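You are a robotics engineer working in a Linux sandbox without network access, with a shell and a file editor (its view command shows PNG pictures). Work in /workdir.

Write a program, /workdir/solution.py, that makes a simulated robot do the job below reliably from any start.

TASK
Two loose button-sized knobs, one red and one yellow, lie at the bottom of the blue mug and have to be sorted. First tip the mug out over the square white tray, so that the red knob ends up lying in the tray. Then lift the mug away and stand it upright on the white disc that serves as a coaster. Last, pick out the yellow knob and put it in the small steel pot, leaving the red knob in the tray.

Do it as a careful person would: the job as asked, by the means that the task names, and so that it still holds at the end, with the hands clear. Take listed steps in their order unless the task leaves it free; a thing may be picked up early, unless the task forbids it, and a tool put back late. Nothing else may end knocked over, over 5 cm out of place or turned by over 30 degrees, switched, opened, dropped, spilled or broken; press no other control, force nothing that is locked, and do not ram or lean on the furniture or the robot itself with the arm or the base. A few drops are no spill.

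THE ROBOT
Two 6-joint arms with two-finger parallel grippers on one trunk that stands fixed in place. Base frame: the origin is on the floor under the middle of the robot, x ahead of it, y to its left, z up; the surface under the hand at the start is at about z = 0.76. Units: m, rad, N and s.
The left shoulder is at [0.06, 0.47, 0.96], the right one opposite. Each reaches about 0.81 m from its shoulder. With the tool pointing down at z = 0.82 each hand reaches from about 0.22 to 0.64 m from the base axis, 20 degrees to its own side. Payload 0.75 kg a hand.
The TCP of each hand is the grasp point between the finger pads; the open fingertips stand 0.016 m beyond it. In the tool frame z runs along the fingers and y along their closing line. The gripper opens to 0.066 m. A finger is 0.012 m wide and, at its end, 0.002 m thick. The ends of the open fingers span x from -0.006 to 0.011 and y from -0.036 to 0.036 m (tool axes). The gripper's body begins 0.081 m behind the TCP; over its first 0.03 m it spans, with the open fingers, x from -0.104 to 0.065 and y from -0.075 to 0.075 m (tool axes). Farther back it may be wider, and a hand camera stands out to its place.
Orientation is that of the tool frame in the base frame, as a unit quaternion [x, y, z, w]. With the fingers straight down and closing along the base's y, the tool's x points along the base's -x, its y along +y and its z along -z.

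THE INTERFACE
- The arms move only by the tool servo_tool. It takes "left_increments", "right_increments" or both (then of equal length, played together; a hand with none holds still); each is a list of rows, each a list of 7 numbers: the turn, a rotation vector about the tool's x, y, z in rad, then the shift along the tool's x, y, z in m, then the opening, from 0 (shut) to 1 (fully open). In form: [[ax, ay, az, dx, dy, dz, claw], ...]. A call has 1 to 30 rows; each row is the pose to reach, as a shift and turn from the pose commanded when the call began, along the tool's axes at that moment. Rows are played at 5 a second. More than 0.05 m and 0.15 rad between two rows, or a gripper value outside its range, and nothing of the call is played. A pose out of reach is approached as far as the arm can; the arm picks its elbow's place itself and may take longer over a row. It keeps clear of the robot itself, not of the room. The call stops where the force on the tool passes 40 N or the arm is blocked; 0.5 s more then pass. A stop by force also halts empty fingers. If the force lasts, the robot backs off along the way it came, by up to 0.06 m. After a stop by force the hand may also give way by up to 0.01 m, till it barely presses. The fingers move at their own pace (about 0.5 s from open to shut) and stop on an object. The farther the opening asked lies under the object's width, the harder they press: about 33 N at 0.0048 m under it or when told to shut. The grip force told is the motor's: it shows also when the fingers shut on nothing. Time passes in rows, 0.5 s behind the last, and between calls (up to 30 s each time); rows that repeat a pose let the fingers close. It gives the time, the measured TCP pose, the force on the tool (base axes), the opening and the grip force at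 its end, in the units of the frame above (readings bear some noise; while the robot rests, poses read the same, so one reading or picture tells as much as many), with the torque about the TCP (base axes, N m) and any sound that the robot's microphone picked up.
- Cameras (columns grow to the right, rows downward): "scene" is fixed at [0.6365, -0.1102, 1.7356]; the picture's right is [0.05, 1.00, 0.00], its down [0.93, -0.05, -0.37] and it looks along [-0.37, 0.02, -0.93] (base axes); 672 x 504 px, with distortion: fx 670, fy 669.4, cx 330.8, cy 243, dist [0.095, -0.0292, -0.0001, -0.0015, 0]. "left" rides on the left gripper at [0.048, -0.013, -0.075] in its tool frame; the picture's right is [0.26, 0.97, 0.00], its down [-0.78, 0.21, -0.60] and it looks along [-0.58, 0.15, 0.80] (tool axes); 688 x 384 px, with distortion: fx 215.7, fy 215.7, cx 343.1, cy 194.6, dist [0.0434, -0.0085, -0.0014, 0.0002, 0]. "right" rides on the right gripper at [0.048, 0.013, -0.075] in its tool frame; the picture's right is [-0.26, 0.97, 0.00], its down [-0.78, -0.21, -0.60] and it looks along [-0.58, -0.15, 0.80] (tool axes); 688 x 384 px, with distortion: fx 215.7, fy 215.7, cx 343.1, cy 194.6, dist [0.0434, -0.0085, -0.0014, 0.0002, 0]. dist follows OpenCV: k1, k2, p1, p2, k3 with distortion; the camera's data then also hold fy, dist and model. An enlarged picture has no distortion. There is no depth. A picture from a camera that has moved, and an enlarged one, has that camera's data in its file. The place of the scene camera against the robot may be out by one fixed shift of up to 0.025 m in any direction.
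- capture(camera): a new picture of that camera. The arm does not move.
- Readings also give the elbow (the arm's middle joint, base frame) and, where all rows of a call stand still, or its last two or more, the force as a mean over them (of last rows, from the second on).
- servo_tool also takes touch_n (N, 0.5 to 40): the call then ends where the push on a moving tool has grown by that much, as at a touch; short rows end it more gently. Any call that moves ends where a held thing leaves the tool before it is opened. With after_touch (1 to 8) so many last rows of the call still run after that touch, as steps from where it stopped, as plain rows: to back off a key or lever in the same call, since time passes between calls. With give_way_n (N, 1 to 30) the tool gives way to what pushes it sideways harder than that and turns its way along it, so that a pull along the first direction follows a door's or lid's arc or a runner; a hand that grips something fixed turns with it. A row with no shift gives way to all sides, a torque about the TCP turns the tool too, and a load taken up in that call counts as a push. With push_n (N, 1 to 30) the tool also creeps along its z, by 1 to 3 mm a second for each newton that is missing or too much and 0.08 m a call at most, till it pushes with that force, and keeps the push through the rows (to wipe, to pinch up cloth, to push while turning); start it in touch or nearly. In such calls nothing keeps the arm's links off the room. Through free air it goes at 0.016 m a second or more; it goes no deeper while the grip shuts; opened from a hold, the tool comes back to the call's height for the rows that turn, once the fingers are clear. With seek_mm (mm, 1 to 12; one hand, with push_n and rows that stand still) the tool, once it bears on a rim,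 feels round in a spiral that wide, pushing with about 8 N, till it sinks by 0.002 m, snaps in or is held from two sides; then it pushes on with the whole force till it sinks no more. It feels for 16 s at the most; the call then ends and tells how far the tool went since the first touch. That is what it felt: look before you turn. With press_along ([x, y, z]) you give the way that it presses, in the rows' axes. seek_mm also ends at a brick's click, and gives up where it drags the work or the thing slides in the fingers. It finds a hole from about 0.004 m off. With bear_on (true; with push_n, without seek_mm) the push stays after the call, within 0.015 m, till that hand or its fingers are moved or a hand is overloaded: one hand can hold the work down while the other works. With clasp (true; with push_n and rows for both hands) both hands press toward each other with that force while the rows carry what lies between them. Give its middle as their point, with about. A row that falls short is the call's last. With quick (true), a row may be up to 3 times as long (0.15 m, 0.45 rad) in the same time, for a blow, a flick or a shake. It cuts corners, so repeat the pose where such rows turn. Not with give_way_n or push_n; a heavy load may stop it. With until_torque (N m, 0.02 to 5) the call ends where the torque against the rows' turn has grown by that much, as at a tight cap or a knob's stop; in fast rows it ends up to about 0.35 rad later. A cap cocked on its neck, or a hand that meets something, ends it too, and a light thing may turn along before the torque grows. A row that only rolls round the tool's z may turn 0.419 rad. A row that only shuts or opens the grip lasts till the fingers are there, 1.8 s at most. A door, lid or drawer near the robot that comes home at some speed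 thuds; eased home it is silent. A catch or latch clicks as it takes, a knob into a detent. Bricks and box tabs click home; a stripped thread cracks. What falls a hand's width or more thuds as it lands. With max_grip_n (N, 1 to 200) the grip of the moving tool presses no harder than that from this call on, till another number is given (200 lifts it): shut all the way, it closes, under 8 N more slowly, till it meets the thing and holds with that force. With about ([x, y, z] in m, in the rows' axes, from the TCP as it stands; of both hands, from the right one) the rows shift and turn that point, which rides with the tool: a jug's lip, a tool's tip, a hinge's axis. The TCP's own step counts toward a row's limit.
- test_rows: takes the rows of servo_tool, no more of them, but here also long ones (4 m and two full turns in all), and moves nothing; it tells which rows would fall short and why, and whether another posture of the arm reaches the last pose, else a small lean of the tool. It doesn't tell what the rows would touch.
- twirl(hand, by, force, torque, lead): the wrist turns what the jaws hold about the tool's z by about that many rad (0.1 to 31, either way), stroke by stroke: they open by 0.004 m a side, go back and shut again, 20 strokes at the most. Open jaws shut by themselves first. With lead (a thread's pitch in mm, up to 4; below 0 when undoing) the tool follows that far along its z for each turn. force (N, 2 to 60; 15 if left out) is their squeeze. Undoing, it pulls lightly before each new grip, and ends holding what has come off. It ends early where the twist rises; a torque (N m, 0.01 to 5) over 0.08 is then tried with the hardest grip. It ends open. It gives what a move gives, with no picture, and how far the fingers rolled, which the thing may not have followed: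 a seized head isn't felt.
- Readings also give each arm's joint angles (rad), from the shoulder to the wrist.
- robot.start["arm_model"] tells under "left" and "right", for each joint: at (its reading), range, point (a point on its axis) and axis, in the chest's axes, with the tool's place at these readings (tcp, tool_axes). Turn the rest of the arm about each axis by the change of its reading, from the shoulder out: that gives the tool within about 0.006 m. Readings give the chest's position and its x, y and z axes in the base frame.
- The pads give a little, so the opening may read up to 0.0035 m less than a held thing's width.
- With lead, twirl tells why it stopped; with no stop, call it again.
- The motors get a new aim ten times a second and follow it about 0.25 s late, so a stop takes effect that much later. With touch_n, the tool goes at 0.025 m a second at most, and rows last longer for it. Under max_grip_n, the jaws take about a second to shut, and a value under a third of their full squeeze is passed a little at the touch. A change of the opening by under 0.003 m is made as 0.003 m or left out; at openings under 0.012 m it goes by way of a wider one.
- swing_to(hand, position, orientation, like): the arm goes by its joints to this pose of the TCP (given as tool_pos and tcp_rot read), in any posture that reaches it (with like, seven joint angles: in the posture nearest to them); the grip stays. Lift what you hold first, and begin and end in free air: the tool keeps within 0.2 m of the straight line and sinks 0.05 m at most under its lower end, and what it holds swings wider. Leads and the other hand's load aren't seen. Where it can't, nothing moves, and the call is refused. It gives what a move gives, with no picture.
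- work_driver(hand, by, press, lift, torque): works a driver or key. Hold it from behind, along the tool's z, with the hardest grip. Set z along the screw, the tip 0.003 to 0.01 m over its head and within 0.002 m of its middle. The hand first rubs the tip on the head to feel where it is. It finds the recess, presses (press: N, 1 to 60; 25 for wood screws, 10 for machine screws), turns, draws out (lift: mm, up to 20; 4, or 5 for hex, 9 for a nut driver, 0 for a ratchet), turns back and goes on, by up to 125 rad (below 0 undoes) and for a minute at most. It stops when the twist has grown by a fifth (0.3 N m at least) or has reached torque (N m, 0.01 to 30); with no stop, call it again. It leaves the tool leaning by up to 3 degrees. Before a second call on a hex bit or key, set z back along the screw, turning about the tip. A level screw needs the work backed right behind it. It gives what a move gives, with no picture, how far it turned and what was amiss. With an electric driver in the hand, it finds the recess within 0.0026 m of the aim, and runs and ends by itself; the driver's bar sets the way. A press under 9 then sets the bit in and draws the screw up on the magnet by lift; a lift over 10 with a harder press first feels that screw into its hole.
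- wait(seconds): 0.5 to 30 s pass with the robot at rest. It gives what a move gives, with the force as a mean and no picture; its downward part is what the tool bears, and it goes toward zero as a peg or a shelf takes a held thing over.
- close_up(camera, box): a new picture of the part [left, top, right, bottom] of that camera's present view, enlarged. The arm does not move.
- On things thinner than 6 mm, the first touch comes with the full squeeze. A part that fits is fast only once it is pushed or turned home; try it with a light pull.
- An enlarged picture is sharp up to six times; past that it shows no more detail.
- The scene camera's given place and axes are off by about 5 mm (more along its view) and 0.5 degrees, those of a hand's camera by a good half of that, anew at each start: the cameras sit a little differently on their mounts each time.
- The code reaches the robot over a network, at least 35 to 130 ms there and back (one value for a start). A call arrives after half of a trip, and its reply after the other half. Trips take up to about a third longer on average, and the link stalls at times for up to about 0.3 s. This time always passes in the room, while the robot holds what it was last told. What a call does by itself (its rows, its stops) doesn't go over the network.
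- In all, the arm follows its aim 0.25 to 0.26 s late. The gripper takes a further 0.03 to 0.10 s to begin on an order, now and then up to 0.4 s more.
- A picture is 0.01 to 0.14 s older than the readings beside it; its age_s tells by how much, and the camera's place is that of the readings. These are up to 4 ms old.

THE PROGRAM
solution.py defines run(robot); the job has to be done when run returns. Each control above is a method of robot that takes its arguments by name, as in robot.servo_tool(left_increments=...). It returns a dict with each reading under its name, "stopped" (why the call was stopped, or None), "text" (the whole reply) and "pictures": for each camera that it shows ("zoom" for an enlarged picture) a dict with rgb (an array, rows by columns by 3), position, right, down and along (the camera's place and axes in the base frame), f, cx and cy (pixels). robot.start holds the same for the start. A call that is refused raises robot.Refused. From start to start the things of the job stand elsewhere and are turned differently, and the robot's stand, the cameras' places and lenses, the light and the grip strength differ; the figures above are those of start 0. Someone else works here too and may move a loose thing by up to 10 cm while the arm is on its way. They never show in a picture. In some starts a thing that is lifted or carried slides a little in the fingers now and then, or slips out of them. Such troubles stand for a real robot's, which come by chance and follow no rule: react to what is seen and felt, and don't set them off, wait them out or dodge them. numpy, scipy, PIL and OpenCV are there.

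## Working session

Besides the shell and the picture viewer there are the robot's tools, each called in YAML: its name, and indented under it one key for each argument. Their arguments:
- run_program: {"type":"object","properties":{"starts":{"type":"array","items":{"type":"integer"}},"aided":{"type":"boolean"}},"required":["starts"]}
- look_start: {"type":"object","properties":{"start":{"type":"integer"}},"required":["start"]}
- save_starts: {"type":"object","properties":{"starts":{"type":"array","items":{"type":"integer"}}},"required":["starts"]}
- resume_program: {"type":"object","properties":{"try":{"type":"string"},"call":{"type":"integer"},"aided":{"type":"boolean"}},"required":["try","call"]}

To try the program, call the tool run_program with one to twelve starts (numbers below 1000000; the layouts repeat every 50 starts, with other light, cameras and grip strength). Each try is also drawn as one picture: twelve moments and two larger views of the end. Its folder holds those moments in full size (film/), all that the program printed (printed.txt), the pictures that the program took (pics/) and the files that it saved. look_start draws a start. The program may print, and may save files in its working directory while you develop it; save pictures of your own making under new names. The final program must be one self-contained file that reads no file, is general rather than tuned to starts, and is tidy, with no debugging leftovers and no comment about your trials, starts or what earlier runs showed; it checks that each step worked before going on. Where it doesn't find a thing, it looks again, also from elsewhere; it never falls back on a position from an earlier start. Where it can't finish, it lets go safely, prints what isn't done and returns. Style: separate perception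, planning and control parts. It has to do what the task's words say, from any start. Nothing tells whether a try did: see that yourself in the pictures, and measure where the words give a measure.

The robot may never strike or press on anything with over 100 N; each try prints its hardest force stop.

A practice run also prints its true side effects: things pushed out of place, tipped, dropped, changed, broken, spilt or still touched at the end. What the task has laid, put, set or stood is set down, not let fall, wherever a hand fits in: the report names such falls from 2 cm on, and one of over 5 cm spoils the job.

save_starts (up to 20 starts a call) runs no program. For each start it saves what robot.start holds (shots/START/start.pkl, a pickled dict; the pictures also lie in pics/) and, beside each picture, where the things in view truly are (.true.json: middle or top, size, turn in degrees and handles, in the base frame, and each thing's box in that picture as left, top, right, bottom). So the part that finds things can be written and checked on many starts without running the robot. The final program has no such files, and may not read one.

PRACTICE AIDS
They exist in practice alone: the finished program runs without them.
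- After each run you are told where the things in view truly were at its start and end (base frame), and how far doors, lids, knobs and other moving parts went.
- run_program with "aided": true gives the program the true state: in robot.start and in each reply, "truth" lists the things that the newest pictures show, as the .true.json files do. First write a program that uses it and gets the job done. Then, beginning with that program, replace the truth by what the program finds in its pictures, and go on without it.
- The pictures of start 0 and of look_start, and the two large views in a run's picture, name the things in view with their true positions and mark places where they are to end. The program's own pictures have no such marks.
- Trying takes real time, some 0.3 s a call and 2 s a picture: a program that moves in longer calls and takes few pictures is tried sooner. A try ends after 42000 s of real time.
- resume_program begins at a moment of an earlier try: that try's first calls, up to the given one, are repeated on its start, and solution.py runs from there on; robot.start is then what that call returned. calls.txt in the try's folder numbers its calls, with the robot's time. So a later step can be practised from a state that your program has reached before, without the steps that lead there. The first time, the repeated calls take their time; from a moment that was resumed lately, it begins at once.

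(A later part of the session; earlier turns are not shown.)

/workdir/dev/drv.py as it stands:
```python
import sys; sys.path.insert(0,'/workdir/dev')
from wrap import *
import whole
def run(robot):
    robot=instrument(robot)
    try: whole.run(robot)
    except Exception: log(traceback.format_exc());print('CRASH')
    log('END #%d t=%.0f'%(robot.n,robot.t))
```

run_program:
  starts: [20,21,22,23,24,25,26,27,28,29]
  aided: false

```text
start 20: the program ran to its end; ended at 311 s after 208 calls; force stops 20, the hardest at 40 N; side effects: none; picture: runs/037_start20/film.png
truly, at the start (base frame, m): mug middle [0.473, -0.382, 0.807], turned 8.0 degrees; badge tub middle [0.426, -0.106, 0.775], turned -86.0 degrees; spare knob middle [0.444, -0.386, 0.775], turned 8.0 degrees; badge tub top [0.426, -0.106, 0.763], turned -86.0 degrees; blank disc middle [0.477, 0.142, 0.761], turned 92.0 degrees; spare knob middle [0.466, -0.383, 0.775], turned 8.0 degrees; cleaning pot middle [0.334, 0.161, 0.803], turned 152.0 degrees; cassette recorder stop key middle [0.58, 0.093, 0.819], slid to -0.0 (shut 0.0, open 0.003); mixer second channel fader middle [0.604, -0.069, 0.829], slid to 0.0 (shut 0.0, open 0.066); mixer sixth channel fader middle [0.604, -0.285, 0.829], slid to 0.0 (shut 0.0, open 0.066); cassette recorder forward key middle [0.58, 0.124, 0.819], slid to -0.0 (shut 0.0, open 0.003); mixer fifth channel fader middle [0.604, -0.231, 0.829], slid to 0.0 (shut 0.0, open 0.066); mixer third channel fader middle [0.604, -0.123, 0.829], slid to 0.0 (shut 0.0, open 0.066); cassette recorder rewind key middle [0.58, 0.155, 0.819], slid to -0.0 (shut 0.0, open 0.003); mixer first channel fader middle [0.637, -0.015, 0.829], slid to 0.033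 (shut 0.0, open 0.066); mixer fourth channel fader middle [0.604, -0.177, 0.829], slid to 0.0 (shut 0.0, open 0.066)
truly, at the end (base frame, m): mug middle [0.491, 0.154, 0.809], turned 47.0 degrees; badge tub middle [0.427, -0.105, 0.775], turned -86.0 degrees; spare knob middle [0.348, -0.164, 0.773], turned -4.0 degrees; badge tub top [0.427, -0.105, 0.763], turned -86.0 degrees; blank disc middle [0.478, 0.141, 0.761], turned 92.0 degrees; spare knob middle [0.314, 0.182, 0.772], turned -63.0 degrees; cleaning pot middle [0.334, 0.161, 0.803], turned 152.0 degrees
truly, parts that move: cassette recorder stop key slides from 0 (shut) to 3 (open) mm: -0 at the start, -0 to -0 on the way, -0 at the end; mixer second channel fader slides from 0 (shut) to 66 (open) mm: 0 at the start, 0 to 0 on the way, 0 at the end; mixer sixth channel fader slides from 0 (shut) to 66 (open) mm: 0 at the start, 0 to 0 on the way, 0 at the end; cassette recorder forward key slides from 0 (shut) to 3 (open) mm: -0 at the start, -0 to -0 on the way, -0 at the end; mixer fifth channel fader slides from 0 (shut) to 66 (open) mm: 0 at the start, 0 to 0 on the way, 0 at the end; mixer third channel fader slides from 0 (shut) to 66 (open) mm: 0 at the start, 0 to 0 on the way, 0 at the end; cassette recorder rewind key slides from 0 (shut) to 3 (open) mm: -0 at the start, -0 to -0 on the way, -0 at the end; mixer first channel fader slides from 0 (shut) to 66 (open) mm: 33 at the start, 33 to 33 on the way, 33 at the end
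Trying again: the left hand can't reach the mug.
Trying again: the left arm can't get there.
Trying again: the left arm can't get there.
Trying again: the left arm can't get there.
Trying again: the left arm can't get there.

start 21: the program ran to its end; ended at 223 s after 133 calls; force stops 0; side effects: none; picture: runs/037_start21/film.png
truly, at the start (base frame, m): mug middle [0.321, -0.225, 0.807], turned -145.0 degrees; badge tub middle [0.324, 0.02, 0.775], turned 5.0 degrees; spare knob middle [0.345, -0.209, 0.775], turned -145.0 degrees; badge tub top [0.324, 0.02, 0.763], turned 5.0 degrees; blank disc middle [0.43, 0.22, 0.761], turned -90.0 degrees; spare knob middle [0.327, -0.221, 0.775], turned -145.0 degrees; cleaning pot middle [0.276, 0.351, 0.803], turned -33.0 degrees; cassette recorder stop key middle [0.53, 0.143, 0.819], slid to -0.0 (shut 0.0, open 0.003); cassette recorder forward key middle [0.53, 0.174, 0.819], slid to -0.0 (shut 0.0, open 0.003); cassette recorder rewind key middle [0.53, 0.205, 0.819], slid to -0.0 (shut 0.0, open 0.003); mixer fourth channel fader middle [0.554, -0.127, 0.829], slid to 0.0 (shut 0.0, open 0.066); mixer fifth channel fader middle [0.554, -0.181, 0.829], slid to 0.0 (shut 0.0, open 0.066); cassette recorder play key middle [0.53, 0.236, 0.819], slid to -0.0 (shut 0.0, open 0.003); mixer third channel fader middle [0.554, -0.073, 0.829], slid to 0.0 (shut 0.0, open 0.066); mixer sixth channel fader middle [0.554, -0.235, 0.829], slid to 0.0 (shut 0.0, open 0.066); cassette recorder level knob middle [0.583, 0.149, 0.825], turned to 135.0 degrees (shut 0.0, open 270.0)
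truly, at the end (base frame, m): mug middle [0.425, 0.23, 0.809], turned 105.0 degrees; badge tub middle [0.324, 0.02, 0.775], turned 5.0 degrees; spare knob middle [0.303, 0.04, 0.773], turned 62.0 degrees; badge tub top [0.324, 0.02, 0.763], turned 5.0 degrees; blank disc middle [0.431, 0.219, 0.761], turned -90.0 degrees; spare knob middle [0.291, 0.351, 0.772], turned 92.0 degrees; cleaning pot middle [0.276, 0.351, 0.803], turned -33.0 degrees
truly, parts that move: cassette recorder stop key slides from 0 (shut) to 3 (open) mm: -0 at the start, -0 to -0 on the way, -0 at the end; cassette recorder forward key slides from 0 (shut) to 3 (open) mm: -0 at the start, -0 to -0 on the way, -0 at the end; cassette recorder rewind key slides from 0 (shut) to 3 (open) mm: -0 at the start, -0 to -0 on the way, -0 at the end; mixer fourth channel fader slides from 0 (shut) to 66 (open) mm: 0 at the start, 0 to 0 on the way, 0 at the end; mixer fifth channel fader slides from 0 (shut) to 66 (open) mm: 0 at the start, 0 to 0 on the way, 0 at the end; cassette recorder play key slides from 0 (shut) to 3 (open) mm: -0 at the start, -0 to -0 on the way, -0 at the end; mixer third channel fader slides from 0 (shut) to 66 (open) mm: 0 at the start, 0 to 0 on the way, 0 at the end; mixer sixth channel fader slides from 0 (shut) to 66 (open) mm: 0 at the start, 0 to 0 on the way, 0 at the end

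start 22: the program ran to its end; ended at 277 s after 191 calls; force stops 22, the hardest at 40 N; side effects: none; picture: runs/037_start22/film.png
truly, at the start (base frame, m): mug middle [0.332, -0.344, 0.807], turned 102.0 degrees; badge tub middle [0.329, -0.114, 0.775], turned -4.0 degrees; spare knob middle [0.338, -0.372, 0.775], turned 102.0 degrees; badge tub top [0.329, -0.114, 0.763], turned -4.0 degrees; blank disc middle [0.43, 0.12, 0.761], turned -90.0 degrees; spare knob middle [0.334, -0.35, 0.775], turned 102.0 degrees; cleaning pot middle [0.278, 0.126, 0.803], turned -31.0 degrees; drum machine first step key middle [0.529, -0.546, 0.808], slid to -0.0 (shut 0.0, open 0.003); cassette recorder stop key middle [0.53, 0.043, 0.819], slid to -0.0 (shut 0.0, open 0.003); mixer sixth channel fader middle [0.554, -0.335, 0.829], slid to 0.0 (shut 0.0, open 0.066); cassette recorder forward key middle [0.53, 0.074, 0.819], slid to -0.0 (shut 0.0, open 0.003); drum machine second step key middle [0.529, -0.581, 0.808], slid to -0.0 (shut 0.0, open 0.003); cassette recorder rewind key middle [0.53, 0.105, 0.819], slid to -0.0 (shut 0.0, open 0.003); drum machine third step key middle [0.529, -0.617, 0.808], slid to -0.0 (shut 0.0, open 0.003); mixer second channel fader middle [0.554, -0.119, 0.829], slid to 0.0 (shut 0.0, open 0.066); mixer fifth channel fader middle [0.554, -0.281, 0.829], slid to 0.0 (shut 0.0, open 0.066)
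truly, at the end (base frame, m): mug middle [0.435, 0.134, 0.809], turned 94.0 degrees; badge tub middle [0.341, -0.187, 0.775], turned -1.0 degrees; spare knob middle [0.28, -0.294, 0.773], turned 97.0 degrees; badge tub top [0.341, -0.187, 0.763], turned -1.0 degrees; blank disc middle [0.432, 0.119, 0.761], turned -90.0 degrees; spare knob middle [0.265, 0.184, 0.772], turned -93.0 degrees; cleaning pot middle [0.266, 0.162, 0.803], turned -34.0 degrees
truly, parts that move: drum machine first step key slides from 0 (shut) to 3 (open) mm: -0 at the start, -0 to -0 on the way, -0 at the end; cassette recorder stop key slides from 0 (shut) to 3 (open) mm: -0 at the start, -0 to -0 on the way, -0 at the end; mixer sixth channel fader slides from 0 (shut) to 66 (open) mm: 0 at the start, 0 to 0 on the way, 0 at the end; cassette recorder forward key slides from 0 (shut) to 3 (open) mm: -0 at the start, -0 to -0 on the way, -0 at the end; drum machine second step key slides from 0 (shut) to 3 (open) mm: -0 at the start, -0 to -0 on the way, -0 at the end; cassette recorder rewind key slides from 0 (shut) to 3 (open) mm: -0 at the start, -0 to -0 on the way, -0 at the end; drum machine third step key slides from 0 (shut) to 3 (open) mm: -0 at the start, -0 to -0 on the way, -0 at the end; mixer second channel fader slides from 0 (shut) to 66 (open) mm: 0 at the start, 0 to 0 on the way, 0 at the end
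Trying again: the mug slipped from the fingers.
Trying again: the left arm can't get there.
Trying again: the left arm can't get there.
Trying again: the left arm can't get there.
Trying again: the left arm can't get there.
Trying again: the left arm can't get there.
Trying again: the left arm can't get there.

start 23: the program ran to its end; ended at 217 s after 135 calls; force stops 0; side effects: none; picture: runs/037_start23/film.png
truly, at the start (base frame, m): mug middle [0.304, -0.174, 0.807], turned -136.0 degrees; badge tub middle [0.341, 0.05, 0.775], turned 83.0 degrees; spare knob middle [0.325, -0.154, 0.775], turned -136.0 degrees; badge tub top [0.341, 0.05, 0.763], turned 83.0 degrees; blank disc middle [0.43, 0.27, 0.761], turned -90.0 degrees; spare knob middle [0.309, -0.17, 0.775], turned -136.0 degrees; cleaning pot middle [0.276, 0.376, 0.803], turned 160.0 degrees; mixer fourth channel fader middle [0.554, -0.077, 0.829], slid to 0.0 (shut 0.0, open 0.066); mixer fifth channel fader middle [0.554, -0.131, 0.829], slid to 0.0 (shut 0.0, open 0.066); mixer third channel fader middle [0.554, -0.023, 0.829], slid to 0.0 (shut 0.0, open 0.066); mixer sixth channel fader middle [0.554, -0.185, 0.829], slid to 0.0 (shut 0.0, open 0.066); mixer second channel fader middle [0.554, 0.031, 0.829], slid to 0.0 (shut 0.0, open 0.066); mixer first channel fader middle [0.587, 0.085, 0.829], slid to 0.033 (shut 0.0, open 0.066); mixer fourth channel mute switch middle [0.657, -0.077, 0.827], turned to -7.0 degrees (shut -7.0, open 7.0); mixer fifth channel mute switch middle [0.657, -0.131, 0.827], turned to -7.0 degrees (shut -7.0, open 7.0); cassette recorder stop key middle [0.53, 0.193, 0.819], slid to -0.0 (shut 0.0, open 0.003)
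truly, at the end (base frame, m): mug middle [0.434, 0.282, 0.809], turned 73.0 degrees; badge tub middle [0.341, 0.05, 0.775], turned 82.0 degrees; spare knob middle [0.282, 0.053, 0.773], turned -71.0 degrees; badge tub top [0.341, 0.05, 0.763], turned 82.0 degrees; blank disc middle [0.43, 0.27, 0.761], turned -90.0 degrees; spare knob middle [0.27, 0.343, 0.772], turned -114.0 degrees; cleaning pot middle [0.276, 0.376, 0.803], turned 160.0 degrees
truly, parts that move: mixer fourth channel fader slides from 0 (shut) to 66 (open) mm: 0 at the start, 0 to 0 on the way, 0 at the end; mixer fifth channel fader slides from 0 (shut) to 66 (open) mm: 0 at the start, 0 to 0 on the way, 0 at the end; mixer third channel fader slides from 0 (shut) to 66 (open) mm: 0 at the start, 0 to 0 on the way, 0 at the end; mixer sixth channel fader slides from 0 (shut) to 66 (open) mm: 0 at the start, 0 to 0 on the way, 0 at the end; mixer second channel fader slides from 0 (shut) to 66 (open) mm: 0 at the start, 0 to 0 on the way, 0 at the end; mixer first channel fader slides from 0 (shut) to 66 (open) mm: 33 at the start, 33 to 33 on the way, 33 at the end; mixer fourth channel mute switch turns from -7 (shut) to 7 (open) degrees: -7 at the start, -7 to -7 on the way, -7 at the end; mixer fifth channel mute switch turns from -7 (shut) to 7 (open) degrees: -7 at the start, -7 to -7 on the way, -7 at the end

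start 24: the program ran to its end; ended at 216 s after 132 calls; force stops 0; side effects: none; picture: runs/037_start24/film.png
truly, at the start (base frame, m): mug middle [0.43, -0.425, 0.807], turned 52.0 degrees; badge tub middle [0.356, -0.104, 0.775], turned 89.0 degrees; spare knob middle [0.412, -0.448, 0.775], turned 52.0 degrees; badge tub top [0.356, -0.104, 0.763], turned 89.0 degrees; blank disc middle [0.43, 0.12, 0.761], turned -90.0 degrees; spare knob middle [0.426, -0.43, 0.775], turned 52.0 degrees; cleaning pot middle [0.299, 0.223, 0.803], turned 155.0 degrees; cassette recorder stop key middle [0.53, 0.043, 0.819], slid to -0.0 (shut 0.0, open 0.003); cassette recorder forward key middle [0.53, 0.074, 0.819], slid to -0.0 (shut 0.0, open 0.003); cassette recorder rewind key middle [0.53, 0.105, 0.819], slid to -0.0 (shut 0.0, open 0.003); cassette recorder play key middle [0.53, 0.136, 0.819], slid to -0.0 (shut 0.0, open 0.003); mixer second channel fader middle [0.554, -0.119, 0.829], slid to 0.0 (shut 0.0, open 0.066); cassette recorder record key middle [0.53, 0.167, 0.819], slid to -0.0 (shut 0.0, open 0.003); cassette recorder level knob middle [0.583, 0.049, 0.825], turned to 135.0 degrees (shut 0.0, open 270.0); mixer first channel fader middle [0.587, -0.065, 0.829], slid to 0.033 (shut 0.0, open 0.066); mixer sixth channel fader middle [0.554, -0.335, 0.829], slid to 0.0 (shut 0.0, open 0.066)
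truly, at the end (base frame, m): mug middle [0.433, 0.133, 0.809], turned 79.0 degrees; badge tub middle [0.356, -0.104, 0.775], turned 89.0 degrees; spare knob middle [0.368, -0.059, 0.772], turned 151.0 degrees; badge tub top [0.356, -0.104, 0.763], turned 89.0 degrees; blank disc middle [0.43, 0.119, 0.761], turned -90.0 degrees; spare knob middle [0.291, 0.235, 0.772], turned 170.0 degrees; cleaning pot middle [0.299, 0.223, 0.803], turned 155.0 degrees
truly, parts that move: cassette recorder stop key slides from 0 (shut) to 3 (open) mm: -0 at the start, -0 to -0 on the way, -0 at the end; cassette recorder forward key slides from 0 (shut) to 3 (open) mm: -0 at the start, -0 to -0 on the way, -0 at the end; cassette recorder rewind key slides from 0 (shut) to 3 (open) mm: -0 at the start, -0 to -0 on the way, -0 at the end; cassette recorder play key slides from 0 (shut) to 3 (open) mm: -0 at the start, -0 to -0 on the way, -0 at the end; mixer second channel fader slides from 0 (shut) to 66 (open) mm: 0 at the start, 0 to 0 on the way, 0 at the end; cassette recorder record key slides from 0 (shut) to 3 (open) mm: -0 at the start, -0 to -0 on the way, -0 at the end; cassette recorder level knob turns from 0 (shut) to 270 (open) degrees: 135 at the start, 135 to 135 on the way, 135 at the end; mixer first channel fader slides from 0 (shut) to 66 (open) mm: 33 at the start, 33 to 33 on the way, 33 at the end

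start 25: the program ran to its end; ended at 218 s after 133 calls; force stops 0; side effects: none; picture: runs/037_start25/film.png
truly, at the start (base frame, m): mug middle [0.424, -0.3, 0.807], turned 104.0 degrees; badge tub middle [0.32, -0.051, 0.775], turned -4.0 degrees; spare knob middle [0.431, -0.328, 0.775], turned 104.0 degrees; badge tub top [0.32, -0.051, 0.763], turned -4.0 degrees; blank disc middle [0.422, 0.165, 0.761], turned -93.0 degrees; spare knob middle [0.425, -0.306, 0.775], turned 104.0 degrees; cleaning pot middle [0.278, 0.312, 0.803], turned -47.0 degrees; cassette recorder stop key middle [0.53, 0.093, 0.819], slid to -0.0 (shut 0.0, open 0.003); cassette recorder forward key middle [0.53, 0.124, 0.819], slid to -0.0 (shut 0.0, open 0.003); cassette recorder rewind key middle [0.53, 0.155, 0.819], slid to -0.0 (shut 0.0, open 0.003); cassette recorder play key middle [0.53, 0.186, 0.819], slid to -0.0 (shut 0.0, open 0.003); cassette recorder record key middle [0.53, 0.217, 0.819], slid to -0.0 (shut 0.0, open 0.003); mixer second channel fader middle [0.554, -0.069, 0.829], slid to 0.0 (shut 0.0, open 0.066); cassette recorder level knob middle [0.583, 0.099, 0.825], turned to 135.0 degrees (shut 0.0, open 270.0); mixer first channel fader middle [0.587, -0.015, 0.829], slid to 0.033 (shut 0.0, open 0.066); mixer fourth channel fader middle [0.554, -0.177, 0.829], slid to 0.0 (shut 0.0, open 0.066)
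truly, at the end (base frame, m): mug middle [0.402, 0.166, 0.809], turned 142.0 degrees; badge tub middle [0.32, -0.051, 0.775], turned -4.0 degrees; spare knob middle [0.244, 0.058, 0.773], turned -118.0 degrees; badge tub top [0.32, -0.051, 0.763], turned -4.0 degrees; blank disc middle [0.422, 0.165, 0.761], turned -93.0 degrees; spare knob middle [0.261, 0.284, 0.773], turned 144.0 degrees; cleaning pot middle [0.278, 0.312, 0.803], turned -47.0 degrees
truly, parts that move: cassette recorder stop key slides from 0 (shut) to 3 (open) mm: -0 at the start, -0 to -0 on the way, -0 at the end; cassette recorder forward key slides from 0 (shut) to 3 (open) mm: -0 at the start, -0 to -0 on the way, -0 at the end; cassette recorder rewind key slides from 0 (shut) to 3 (open) mm: -0 at the start, -0 to -0 on the way, -0 at the end; cassette recorder play key slides from 0 (shut) to 3 (open) mm: -0 at the start, -0 to -0 on the way, -0 at the end; cassette recorder record key slides from 0 (shut) to 3 (open) mm: -0 at the start, -0 to -0 on the way, -0 at the end; mixer second channel fader slides from 0 (shut) to 66 (open) mm: 0 at the start, 0 to 0 on the way, 0 at the end; cassette recorder level knob turns from 0 (shut) to 270 (open) degrees: 135 at the start, 135 to 135 on the way, 135 at the end; mixer first channel fader slides from 0 (shut) to 66 (open) mm: 33 at the start, 33 to 33 on the way, 33 at the end

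start 26: the program ran to its end; ended at 211 s after 130 calls; force stops 0; side effects: none; picture: runs/037_start26/film.png
truly, at the start (base frame, m): mug middle [0.407, -0.231, 0.807], turned 137.0 degrees; badge tub middle [0.346, 0.018, 0.775], turned -93.0 degrees; spare knob middle [0.428, -0.251, 0.775], turned 137.0 degrees; badge tub top [0.346, 0.018, 0.763], turned -93.0 degrees; blank disc middle [0.422, 0.254, 0.761], turned 178.0 degrees; spare knob middle [0.412, -0.235, 0.775], turned 137.0 degrees; cleaning pot middle [0.282, 0.292, 0.803], turned 67.0 degrees; cassette recorder stop key middle [0.53, 0.143, 0.819], slid to -0.0 (shut 0.0, open 0.003); cassette recorder forward key middle [0.53, 0.174, 0.819], slid to -0.0 (shut 0.0, open 0.003); cassette recorder rewind key middle [0.53, 0.205, 0.819], slid to -0.0 (shut 0.0, open 0.003); mixer fifth channel fader middle [0.554, -0.181, 0.829], slid to 0.0 (shut 0.0, open 0.066); mixer second channel fader middle [0.554, -0.019, 0.829], slid to 0.0 (shut 0.0, open 0.066); mixer sixth channel fader middle [0.554, -0.235, 0.829], slid to 0.0 (shut 0.0, open 0.066); mixer fourth channel fader middle [0.554, -0.127, 0.829], slid to 0.0 (shut 0.0, open 0.066); cassette recorder play key middle [0.53, 0.236, 0.819], slid to -0.0 (shut 0.0, open 0.003); mixer first channel fader middle [0.587, 0.035, 0.829], slid to 0.033 (shut 0.0, open 0.066)
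truly, at the end (base frame, m): mug middle [0.429, 0.268, 0.809], turned 74.0 degrees; badge tub middle [0.346, 0.018, 0.775], turned -93.0 degrees; spare knob middle [0.435, 0.063, 0.773], turned -18.0 degrees; badge tub top [0.346, 0.018, 0.763], turned -93.0 degrees; blank disc middle [0.424, 0.253, 0.761], turned 179.0 degrees; spare knob middle [0.25, 0.286, 0.772], turned 8.0 degrees; cleaning pot middle [0.282, 0.292, 0.803], turned 66.0 degrees
truly, parts that move: cassette recorder stop key slides from 0 (shut) to 3 (open) mm: -0 at the start, -0 to -0 on the way, -0 at the end; cassette recorder forward key slides from 0 (shut) to 3 (open) mm: -0 at the start, -0 to -0 on the way, -0 at the end; cassette recorder rewind key slides from 0 (shut) to 3 (open) mm: -0 at the start, -0 to -0 on the way, -0 at the end; mixer fifth channel fader slides from 0 (shut) to 66 (open) mm: 0 at the start, 0 to 0 on the way, 0 at the end; mixer second channel fader slides from 0 (shut) to 66 (open) mm: 0 at the start, 0 to 0 on the way, 0 at the end; mixer sixth channel fader slides from 0 (shut) to 66 (open) mm: 0 at the start, 0 to 0 on the way, 0 at the end; mixer fourth channel fader slides from 0 (shut) to 66 (open) mm: 0 at the start, 0 to 0 on the way, 0 at the end; cassette recorder play key slides from 0 (shut) to 3 (open) mm: -0 at the start, -0 to -0 on the way, -0 at the end

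start 27: the program ran to its end; ended at 216 s after 131 calls; force stops 0; side effects: none; picture: runs/037_start27/film.png
truly, at the start (base frame, m): mug middle [0.389, -0.276, 0.807], turned -168.0 degrees; badge tub middle [0.333, -0.066, 0.775], turned -2.0 degrees; spare knob middle [0.418, -0.27, 0.775], turned -168.0 degrees; badge tub top [0.333, -0.066, 0.763], turned -2.0 degrees; blank disc middle [0.43, 0.12, 0.761], turned -90.0 degrees; spare knob middle [0.396, -0.274, 0.775], turned -168.0 degrees; cleaning pot middle [0.303, 0.235, 0.803], turned 22.0 degrees; mixer fourth channel fader middle [0.554, -0.227, 0.829], slid to 0.0 (shut 0.0, open 0.066); mixer third channel fader middle [0.554, -0.173, 0.829], slid to 0.0 (shut 0.0, open 0.066); mixer fifth channel fader middle [0.554, -0.281, 0.829], slid to 0.0 (shut 0.0, open 0.066); mixer second channel fader middle [0.554, -0.119, 0.829], slid to 0.0 (shut 0.0, open 0.066); mixer sixth channel fader middle [0.554, -0.335, 0.829], slid to 0.0 (shut 0.0, open 0.066); cassette recorder stop key middle [0.53, 0.043, 0.819], slid to -0.0 (shut 0.0, open 0.003); cassette recorder forward key middle [0.53, 0.074, 0.819], slid to -0.0 (shut 0.0, open 0.003); cassette recorder rewind key middle [0.53, 0.105, 0.819], slid to -0.0 (shut 0.0, open 0.003); cassette recorder play key middle [0.53, 0.136, 0.819], slid to -0.0 (shut 0.0, open 0.003)
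truly, at the end (base frame, m): mug middle [0.43, 0.133, 0.809], turned 93.0 degrees; badge tub middle [0.333, -0.066, 0.775], turned -2.0 degrees; spare knob middle [0.386, 0.016, 0.772], turned -1.0 degrees; badge tub top [0.333, -0.066, 0.763], turned -2.0 degrees; blank disc middle [0.431, 0.119, 0.761], turned -90.0 degrees; spare knob middle [0.292, 0.265, 0.773], turned -74.0 degrees; cleaning pot middle [0.303, 0.235, 0.803], turned 22.0 degrees
truly, parts that move: mixer fourth channel fader slides from 0 (shut) to 66 (open) mm: 0 at the start, 0 to 0 on the way, 0 at the end; mixer third channel fader slides from 0 (shut) to 66 (open) mm: 0 at the start, 0 to 0 on the way, 0 at the end; mixer fifth channel fader slides from 0 (shut) to 66 (open) mm: 0 at the start, 0 to 0 on the way, 0 at the end; mixer second channel fader slides from 0 (shut) to 66 (open) mm: 0 at the start, 0 to 0 on the way, 0 at the end; mixer sixth channel fader slides from 0 (shut) to 66 (open) mm: 0 at the start, 0 to 0 on the way, 0 at the end; cassette recorder stop key slides from 0 (shut) to 3 (open) mm: -0 at the start, -0 to -0 on the way, -0 at the end; cassette recorder forward key slides from 0 (shut) to 3 (open) mm: -0 at the start, -0 to -0 on the way, -0 at the end; cassette recorder rewind key slides from 0 (shut) to 3 (open) mm: -0 at the start, -0 to -0 on the way, -0 at the end

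start 28: the program ran to its end; ended at 222 s after 136 calls; force stops 0; side effects: none; picture: runs/037_start28/film.png
truly, at the start (base frame, m): mug middle [0.353, -0.181, 0.807], turned -113.0 degrees; badge tub middle [0.37, 0.06, 0.775], turned -90.0 degrees; spare knob middle [0.364, -0.155, 0.775], turned -113.0 degrees; badge tub top [0.37, 0.06, 0.763], turned -90.0 degrees; blank disc middle [0.43, 0.27, 0.761], turned -90.0 degrees; spare knob middle [0.356, -0.175, 0.775], turned -113.0 degrees; cleaning pot middle [0.307, 0.307, 0.803], turned 88.0 degrees; cassette recorder stop key middle [0.53, 0.193, 0.819], slid to -0.0 (shut 0.0, open 0.003); mixer fifth channel fader middle [0.554, -0.131, 0.829], slid to 0.0 (shut 0.0, open 0.066); mixer fourth channel fader middle [0.554, -0.077, 0.829], slid to 0.0 (shut 0.0, open 0.066); mixer sixth channel fader middle [0.554, -0.185, 0.829], slid to 0.0 (shut 0.0, open 0.066); cassette recorder forward key middle [0.53, 0.224, 0.819], slid to -0.0 (shut 0.0, open 0.003); cassette recorder rewind key middle [0.53, 0.255, 0.819], slid to -0.0 (shut 0.0, open 0.003); mixer third channel fader middle [0.554, -0.023, 0.829], slid to 0.0 (shut 0.0, open 0.066); mixer second channel fader middle [0.554, 0.031, 0.829], slid to 0.0 (shut 0.0, open 0.066); cassette recorder play key middle [0.53, 0.286, 0.819], slid to -0.0 (shut 0.0, open 0.003)
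truly, at the end (base frame, m): mug middle [0.428, 0.284, 0.809], turned 98.0 degrees; badge tub middle [0.35, 0.018, 0.775], turned -90.0 degrees; spare knob middle [0.45, 0.121, 0.772], turned -130.0 degrees; badge tub top [0.35, 0.018, 0.763], turned -90.0 degrees; blank disc middle [0.43, 0.269, 0.761], turned -90.0 degrees; spare knob middle [0.302, 0.309, 0.772], turned 109.0 degrees; cleaning pot middle [0.307, 0.307, 0.803], turned 88.0 degrees
truly, parts that move: cassette recorder stop key slides from 0 (shut) to 3 (open) mm: -0 at the start, -0 to -0 on the way, -0 at the end; mixer fifth channel fader slides from 0 (shut) to 66 (open) mm: 0 at the start, 0 to 0 on the way, 0 at the end; mixer fourth channel fader slides from 0 (shut) to 66 (open) mm: 0 at the start, 0 to 0 on the way, 0 at the end; mixer sixth channel fader slides from 0 (shut) to 66 (open) mm: 0 at the start, 0 to 0 on the way, 0 at the end; cassette recorder forward key slides from 0 (shut) to 3 (open) mm: -0 at the start, -0 to -0 on the way, -0 at the end; cassette recorder rewind key slides from 0 (shut) to 3 (open) mm: -0 at the start, -0 to -0 on the way, -0 at the end; mixer third channel fader slides from 0 (shut) to 66 (open) mm: 0 at the start, 0 to 0 on the way, 0 at the end; mixer second channel fader slides from 0 (shut) to 66 (open) mm: 0 at the start, 0 to 0 on the way, 0 at the end

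start 29: the program ran to its end; ended at 203 s after 128 calls; force stops 0; side effects: none; picture: runs/037_start29/film.png
truly, at the start (base frame, m): mug middle [0.401, -0.306, 0.807], turned -122.0 degrees; badge tub middle [0.37, 0.01, 0.775], turned -90.0 degrees; spare knob middle [0.417, -0.282, 0.775], turned -122.0 degrees; badge tub top [0.37, 0.01, 0.763], turned -90.0 degrees; blank disc middle [0.43, 0.22, 0.761], turned -90.0 degrees; spare knob middle [0.405, -0.3, 0.775], turned -122.0 degrees; cleaning pot middle [0.324, 0.362, 0.803], turned -54.0 degrees; cassette recorder stop key middle [0.53, 0.143, 0.819], slid to -0.0 (shut 0.0, open 0.003); cassette recorder forward key middle [0.53, 0.174, 0.819], slid to -0.0 (shut 0.0, open 0.003); cassette recorder rewind key middle [0.53, 0.205, 0.819], slid to -0.0 (shut 0.0, open 0.003); mixer second channel fader middle [0.554, -0.019, 0.829], slid to 0.0 (shut 0.0, open 0.066); cassette recorder play key middle [0.53, 0.236, 0.819], slid to -0.0 (shut 0.0, open 0.003); mixer first channel fader middle [0.587, 0.035, 0.829], slid to 0.033 (shut 0.0, open 0.066); cassette recorder level knob middle [0.583, 0.149, 0.825], turned to 135.0 degrees (shut 0.0, open 270.0); mixer third channel fader middle [0.554, -0.073, 0.829], slid to 0.0 (shut 0.0, open 0.066); cassette recorder record key middle [0.53, 0.267, 0.819], slid to -0.0 (shut 0.0, open 0.003)
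truly, at the end (base frame, m): mug middle [0.428, 0.234, 0.809], turned 96.0 degrees; badge tub middle [0.37, 0.01, 0.775], turned -90.0 degrees; spare knob middle [0.366, 0.089, 0.772], turned 139.0 degrees; badge tub top [0.37, 0.01, 0.763], turned -90.0 degrees; blank disc middle [0.431, 0.219, 0.761], turned -90.0 degrees; spare knob middle [0.298, 0.375, 0.772], turned -139.0 degrees; cleaning pot middle [0.323, 0.362, 0.803], turned -53.0 degrees
truly, parts that move: cassette recorder stop key slides from 0 (shut) to 3 (open) mm: -0 at the start, -0 to -0 on the way, -0 at the end; cassette recorder forward key slides from 0 (shut) to 3 (open) mm: -0 at the start, -0 to -0 on the way, -0 at the end; cassette recorder rewind key slides from 0 (shut) to 3 (open) mm: -0 at the start, -0 to -0 on the way, -0 at the end; mixer second channel fader slides from 0 (shut) to 66 (open) mm: 0 at the start, 0 to 0 on the way, 0 at the end; cassette recorder play key slides from 0 (shut) to 3 (open) mm: -0 at the start, -0 to -0 on the way, -0 at the end; mixer first channel fader slides from 0 (shut) to 66 (open) mm: 33 at the start, 33 to 33 on the way, 33 at the end; cassette recorder level knob turns from 0 (shut) to 270 (open) degrees: 135 at the start, 135 to 135 on the way, 135 at the end; mixer third channel fader slides from 0 (shut) to 66 (open) mm: 0 at the start, 0 to 0 on the way, 0 at the end
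```

```bash
cd /workdir
ls runs/037_start20 | head; sed -n '1,400p' runs/037_start20/calls.txt | grep -nE 'stop|force' | cut -c1-150 | head -5; head -c 600 runs/037_start22/calls.txt | head -4; cat runs/037_start22/printed.txt | head -3
```

```text
calls.txt
film
film.png
pics
printed.txt
solution.py
1 3.0 s servo_tool
2 5.0 s servo_tool
3 5.1 s capture
4 7.8 s capture
Trying again: the mug slipped from the fingers.
Trying again: the left arm can't get there.
Trying again: the left arm can't get there.
```

View /workdir/runs/037_start22/film.png

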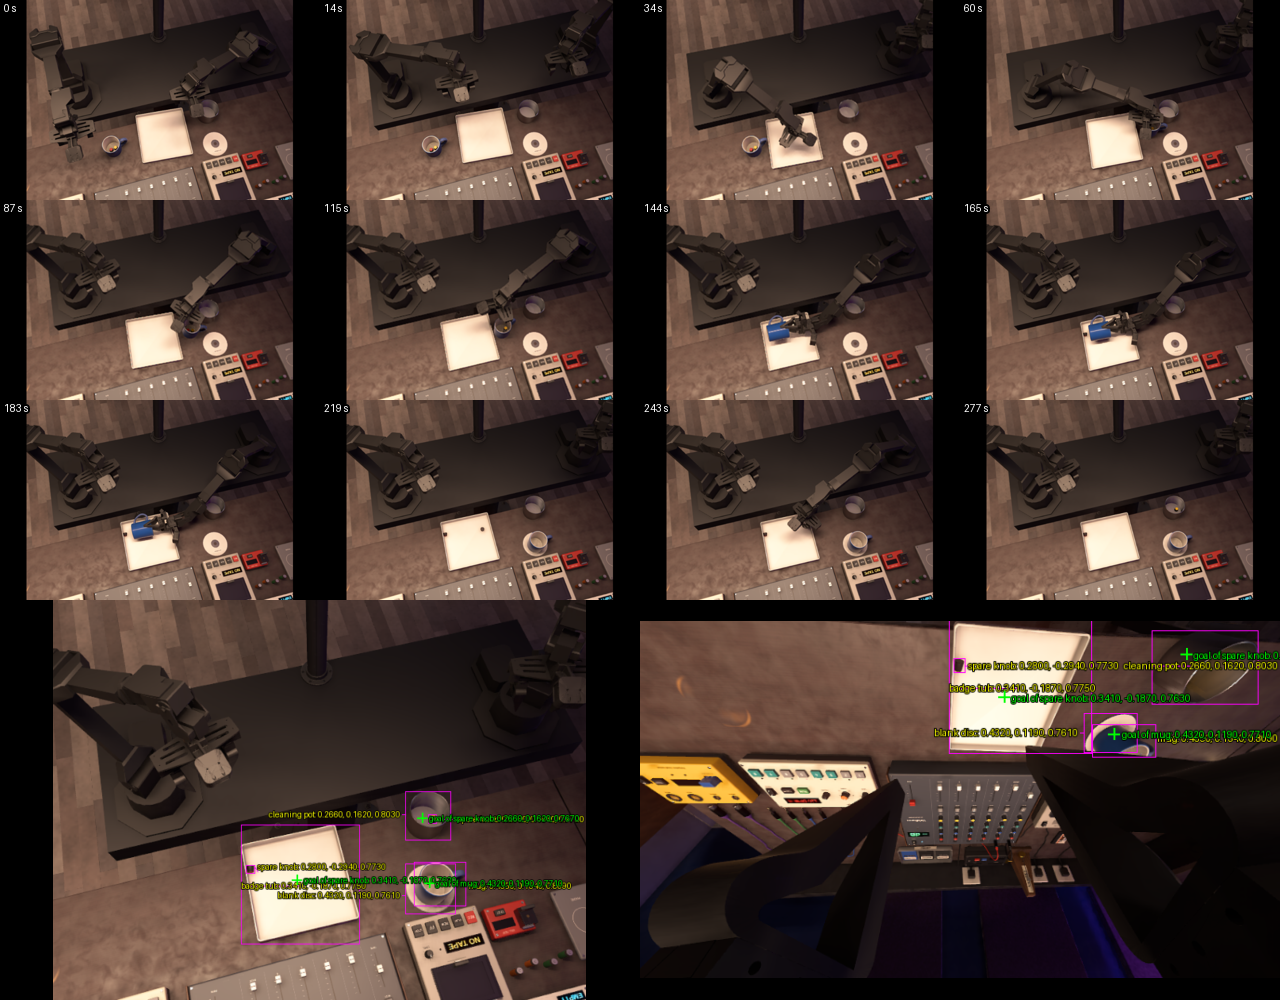

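```bash
cd /workdir && cp dev/drv.py solution.py
```

```text
(no output)
```

run_program:
  starts: [20,22]
  aided: true

```text
start 20: the program ran to its end; ended at 212 s after 125 calls; force stops 6, the hardest at 40 N; side effects: none; picture: runs/038_start20/film.png
truly, at the start (base frame, m): mug middle [0.473, -0.382, 0.807], turned 8.0 degrees; badge tub middle [0.426, -0.106, 0.775], turned -86.0 degrees; spare knob middle [0.444, -0.386, 0.775], turned 8.0 degrees; badge tub top [0.426, -0.106, 0.763], turned -86.0 degrees; blank disc middle [0.477, 0.142, 0.761], turned 92.0 degrees; spare knob middle [0.466, -0.383, 0.775], turned 8.0 degrees; cleaning pot middle [0.334, 0.161, 0.803], turned 152.0 degrees; cassette recorder stop key middle [0.58, 0.093, 0.819], slid to -0.0 (shut 0.0, open 0.003); mixer second channel fader middle [0.604, -0.069, 0.829], slid to 0.0 (shut 0.0, open 0.066); mixer sixth channel fader middle [0.604, -0.285, 0.829], slid to 0.0 (shut 0.0, open 0.066); cassette recorder forward key middle [0.58, 0.124, 0.819], slid to -0.0 (shut 0.0, open 0.003); mixer fifth channel fader middle [0.604, -0.231, 0.829], slid to 0.0 (shut 0.0, open 0.066); mixer third channel fader middle [0.604, -0.123, 0.829], slid to 0.0 (shut 0.0, open 0.066); cassette recorder rewind key middle [0.58, 0.155, 0.819], slid to -0.0 (shut 0.0, open 0.003); mixer first channel fader middle [0.637, -0.015, 0.829], slid to 0.033 (shut 0.0, open 0.066); mixer fourth channel fader middle [0.604, -0.177, 0.829], slid to 0.0 (shut 0.0, open 0.066)
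truly, at the end (base frame, m): mug middle [0.388, -0.065, 0.811], turned 28.0 degrees; badge tub middle [0.426, -0.106, 0.775], turned -86.0 degrees; spare knob middle [0.363, -0.08, 0.779], turned 29.0 degrees; badge tub top [0.426, -0.106, 0.763], turned -86.0 degrees; blank disc middle [0.477, 0.142, 0.761], turned 92.0 degrees; spare knob middle [0.38, -0.07, 0.779], turned 28.0 degrees; cleaning pot middle [0.334, 0.161, 0.803], turned 152.0 degrees
truly, parts that move: cassette recorder stop key slides from 0 (shut) to 3 (open) mm: -0 at the start, -0 to -0 on the way, -0 at the end; mixer second channel fader slides from 0 (shut) to 66 (open) mm: 0 at the start, 0 to 0 on the way, 0 at the end; mixer sixth channel fader slides from 0 (shut) to 66 (open) mm: 0 at the start, 0 to 0 on the way, 0 at the end; cassette recorder forward key slides from 0 (shut) to 3 (open) mm: -0 at the start, -0 to -0 on the way, -0 at the end; mixer fifth channel fader slides from 0 (shut) to 66 (open) mm: 0 at the start, 0 to 0 on the way, 0 at the end; mixer third channel fader slides from 0 (shut) to 66 (open) mm: 0 at the start, 0 to 0 on the way, 0 at the end; cassette recorder rewind key slides from 0 (shut) to 3 (open) mm: -0 at the start, -0 to -0 on the way, -0 at the end; mixer first channel fader slides from 0 (shut) to 66 (open) mm: 33 at the start, 33 to 33 on the way, 33 at the end

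start 22: the program ran to its end; ended at 249 s after 163 calls; force stops 0; side effects: none; picture: runs/038_start22/film.png
truly, at the start (base frame, m): mug middle [0.332, -0.344, 0.807], turned 102.0 degrees; badge tub middle [0.329, -0.114, 0.775], turned -4.0 degrees; spare knob middle [0.338, -0.372, 0.775], turned 102.0 degrees; badge tub top [0.329, -0.114, 0.763], turned -4.0 degrees; blank disc middle [0.43, 0.12, 0.761], turned -90.0 degrees; spare knob middle [0.334, -0.35, 0.775], turned 102.0 degrees; cleaning pot middle [0.278, 0.126, 0.803], turned -31.0 degrees; drum machine first step key middle [0.529, -0.546, 0.808], slid to -0.0 (shut 0.0, open 0.003); cassette recorder stop key middle [0.53, 0.043, 0.819], slid to -0.0 (shut 0.0, open 0.003); mixer sixth channel fader middle [0.554, -0.335, 0.829], slid to 0.0 (shut 0.0, open 0.066); cassette recorder forward key middle [0.53, 0.074, 0.819], slid to -0.0 (shut 0.0, open 0.003); drum machine second step key middle [0.529, -0.581, 0.808], slid to -0.0 (shut 0.0, open 0.003); cassette recorder rewind key middle [0.53, 0.105, 0.819], slid to -0.0 (shut 0.0, open 0.003); drum machine third step key middle [0.529, -0.617, 0.808], slid to -0.0 (shut 0.0, open 0.003); mixer second channel fader middle [0.554, -0.119, 0.829], slid to 0.0 (shut 0.0, open 0.066); mixer fifth channel fader middle [0.554, -0.281, 0.829], slid to 0.0 (shut 0.0, open 0.066)
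truly, at the end (base frame, m): mug middle [0.412, 0.124, 0.809], turned 139.0 degrees; badge tub middle [0.329, -0.114, 0.775], turned -4.0 degrees; spare knob middle [0.418, -0.135, 0.773], turned 87.0 degrees; badge tub top [0.329, -0.114, 0.763], turned -4.0 degrees; blank disc middle [0.43, 0.12, 0.761], turned -90.0 degrees; spare knob middle [0.263, 0.12, 0.773], turned -68.0 degrees; cleaning pot middle [0.278, 0.126, 0.803], turned -31.0 degrees
truly, parts that move: drum machine first step key slides from 0 (shut) to 3 (open) mm: -0 at the start, -0 to -0 on the way, -0 at the end; cassette recorder stop key slides from 0 (shut) to 3 (open) mm: -0 at the start, -0 to -0 on the way, -0 at the end; mixer sixth channel fader slides from 0 (shut) to 66 (open) mm: 0 at the start, 0 to 0 on the way, 0 at the end; cassette recorder forward key slides from 0 (shut) to 3 (open) mm: -0 at the start, -0 to -0 on the way, -0 at the end; drum machine second step key slides from 0 (shut) to 3 (open) mm: -0 at the start, -0 to -0 on the way, -0 at the end; cassette recorder rewind key slides from 0 (shut) to 3 (open) mm: -0 at the start, -0 to -0 on the way, -0 at the end; drum machine third step key slides from 0 (shut) to 3 (open) mm: -0 at the start, -0 to -0 on the way, -0 at the end; mixer second channel fader slides from 0 (shut) to 66 (open) mm: 0 at the start, 0 to 0 on the way, 0 at the end
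```

```bash
cd /workdir; ls; cat dev/sum.sh; cat dev/lg.sh; dev/sum.sh 038 | head -60
```

```text
dev
pics
runs
shots
solution.py
start0
summ.py
#!/bin/bash
# sum.sh RUN : setbacks, stops, last knob sightings
for d in $(ls -d /workdir/runs/$1* | sort -V); do echo "== ${d##*/} $(tail -1 $d/log.txt) maxF $(grep -oE ' F [0-9]+' $d/log.txt | cut -c4- | sort -n | tail -1) | $(grep -oE '^> (shift_knob|drag_knob|show_knob|lay_knob|raise_mug|swivel_mug|ask_for_new_grip)' $d/log.txt | cut -c3- | tr '\n' ' ')"
grep -E '^(PRINT|Traceback|[A-Za-z]*Error)|!!' $d/log.txt | grep -v "heard: thud'\]$" | sed -E 's/ +/ /g; s/; the commanded pose is now.*//' | cut -c1-150 | head -${2:-8}; done
#!/bin/bash
# lg.sh RUN [from line pattern] [to pattern] [width]
f=/workdir/runs/$1/log.txt; [ -f $f ] || f=$(ls -d /workdir/runs/$1*|head -1)/log.txt
sed -n "/${2:-.}/,/${3:-^END}/p" $f | sed -E 's/ +/ /g; s/ q \[[^]]*\]//; s/\| tray.*pot [-0-9. ]+//; s/; the commanded pose is now.*//; s/0\.([0-9]{3})/.\1/g' | cut -c1-${4:-170} | head -${5:-60}
== 038_start20 END #125 t=212 maxF 39 | 
PRINT #49 t=84 Trying again: the left hand can't reach the mug.
PRINT #83 t=135 Trying again: the left arm can't get there.
 !! #104 t=175.8 stopped in row 17 (left hand): the force on the tool passed its limit at 40 N (the readings are from after the stop)
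 !! #105 t=177.9 stopped in row 8 (left hand): the force on the tool passed its limit at 40 N (the readings are from after the stop)
 !! #106 t=179.8 stopped in row 7 (left hand): the force on the tool passed its limit at 40 N (the readings are from after the stop)
PRINT #106 t=180 Trying again: the left arm can't get there.
 !! #109 t=184.0 stopped in row 14 (left hand): the force on the tool passed its limit at 40 N (the readings are from after the stop)
 !! #110 t=185.3 stopped in row 4 (left hand): the force on the tool passed its limit at 40 N (the readings are from after the stop)
== 038_start22 END #163 t=249 maxF 33 | shift_knob lay_knob 
```

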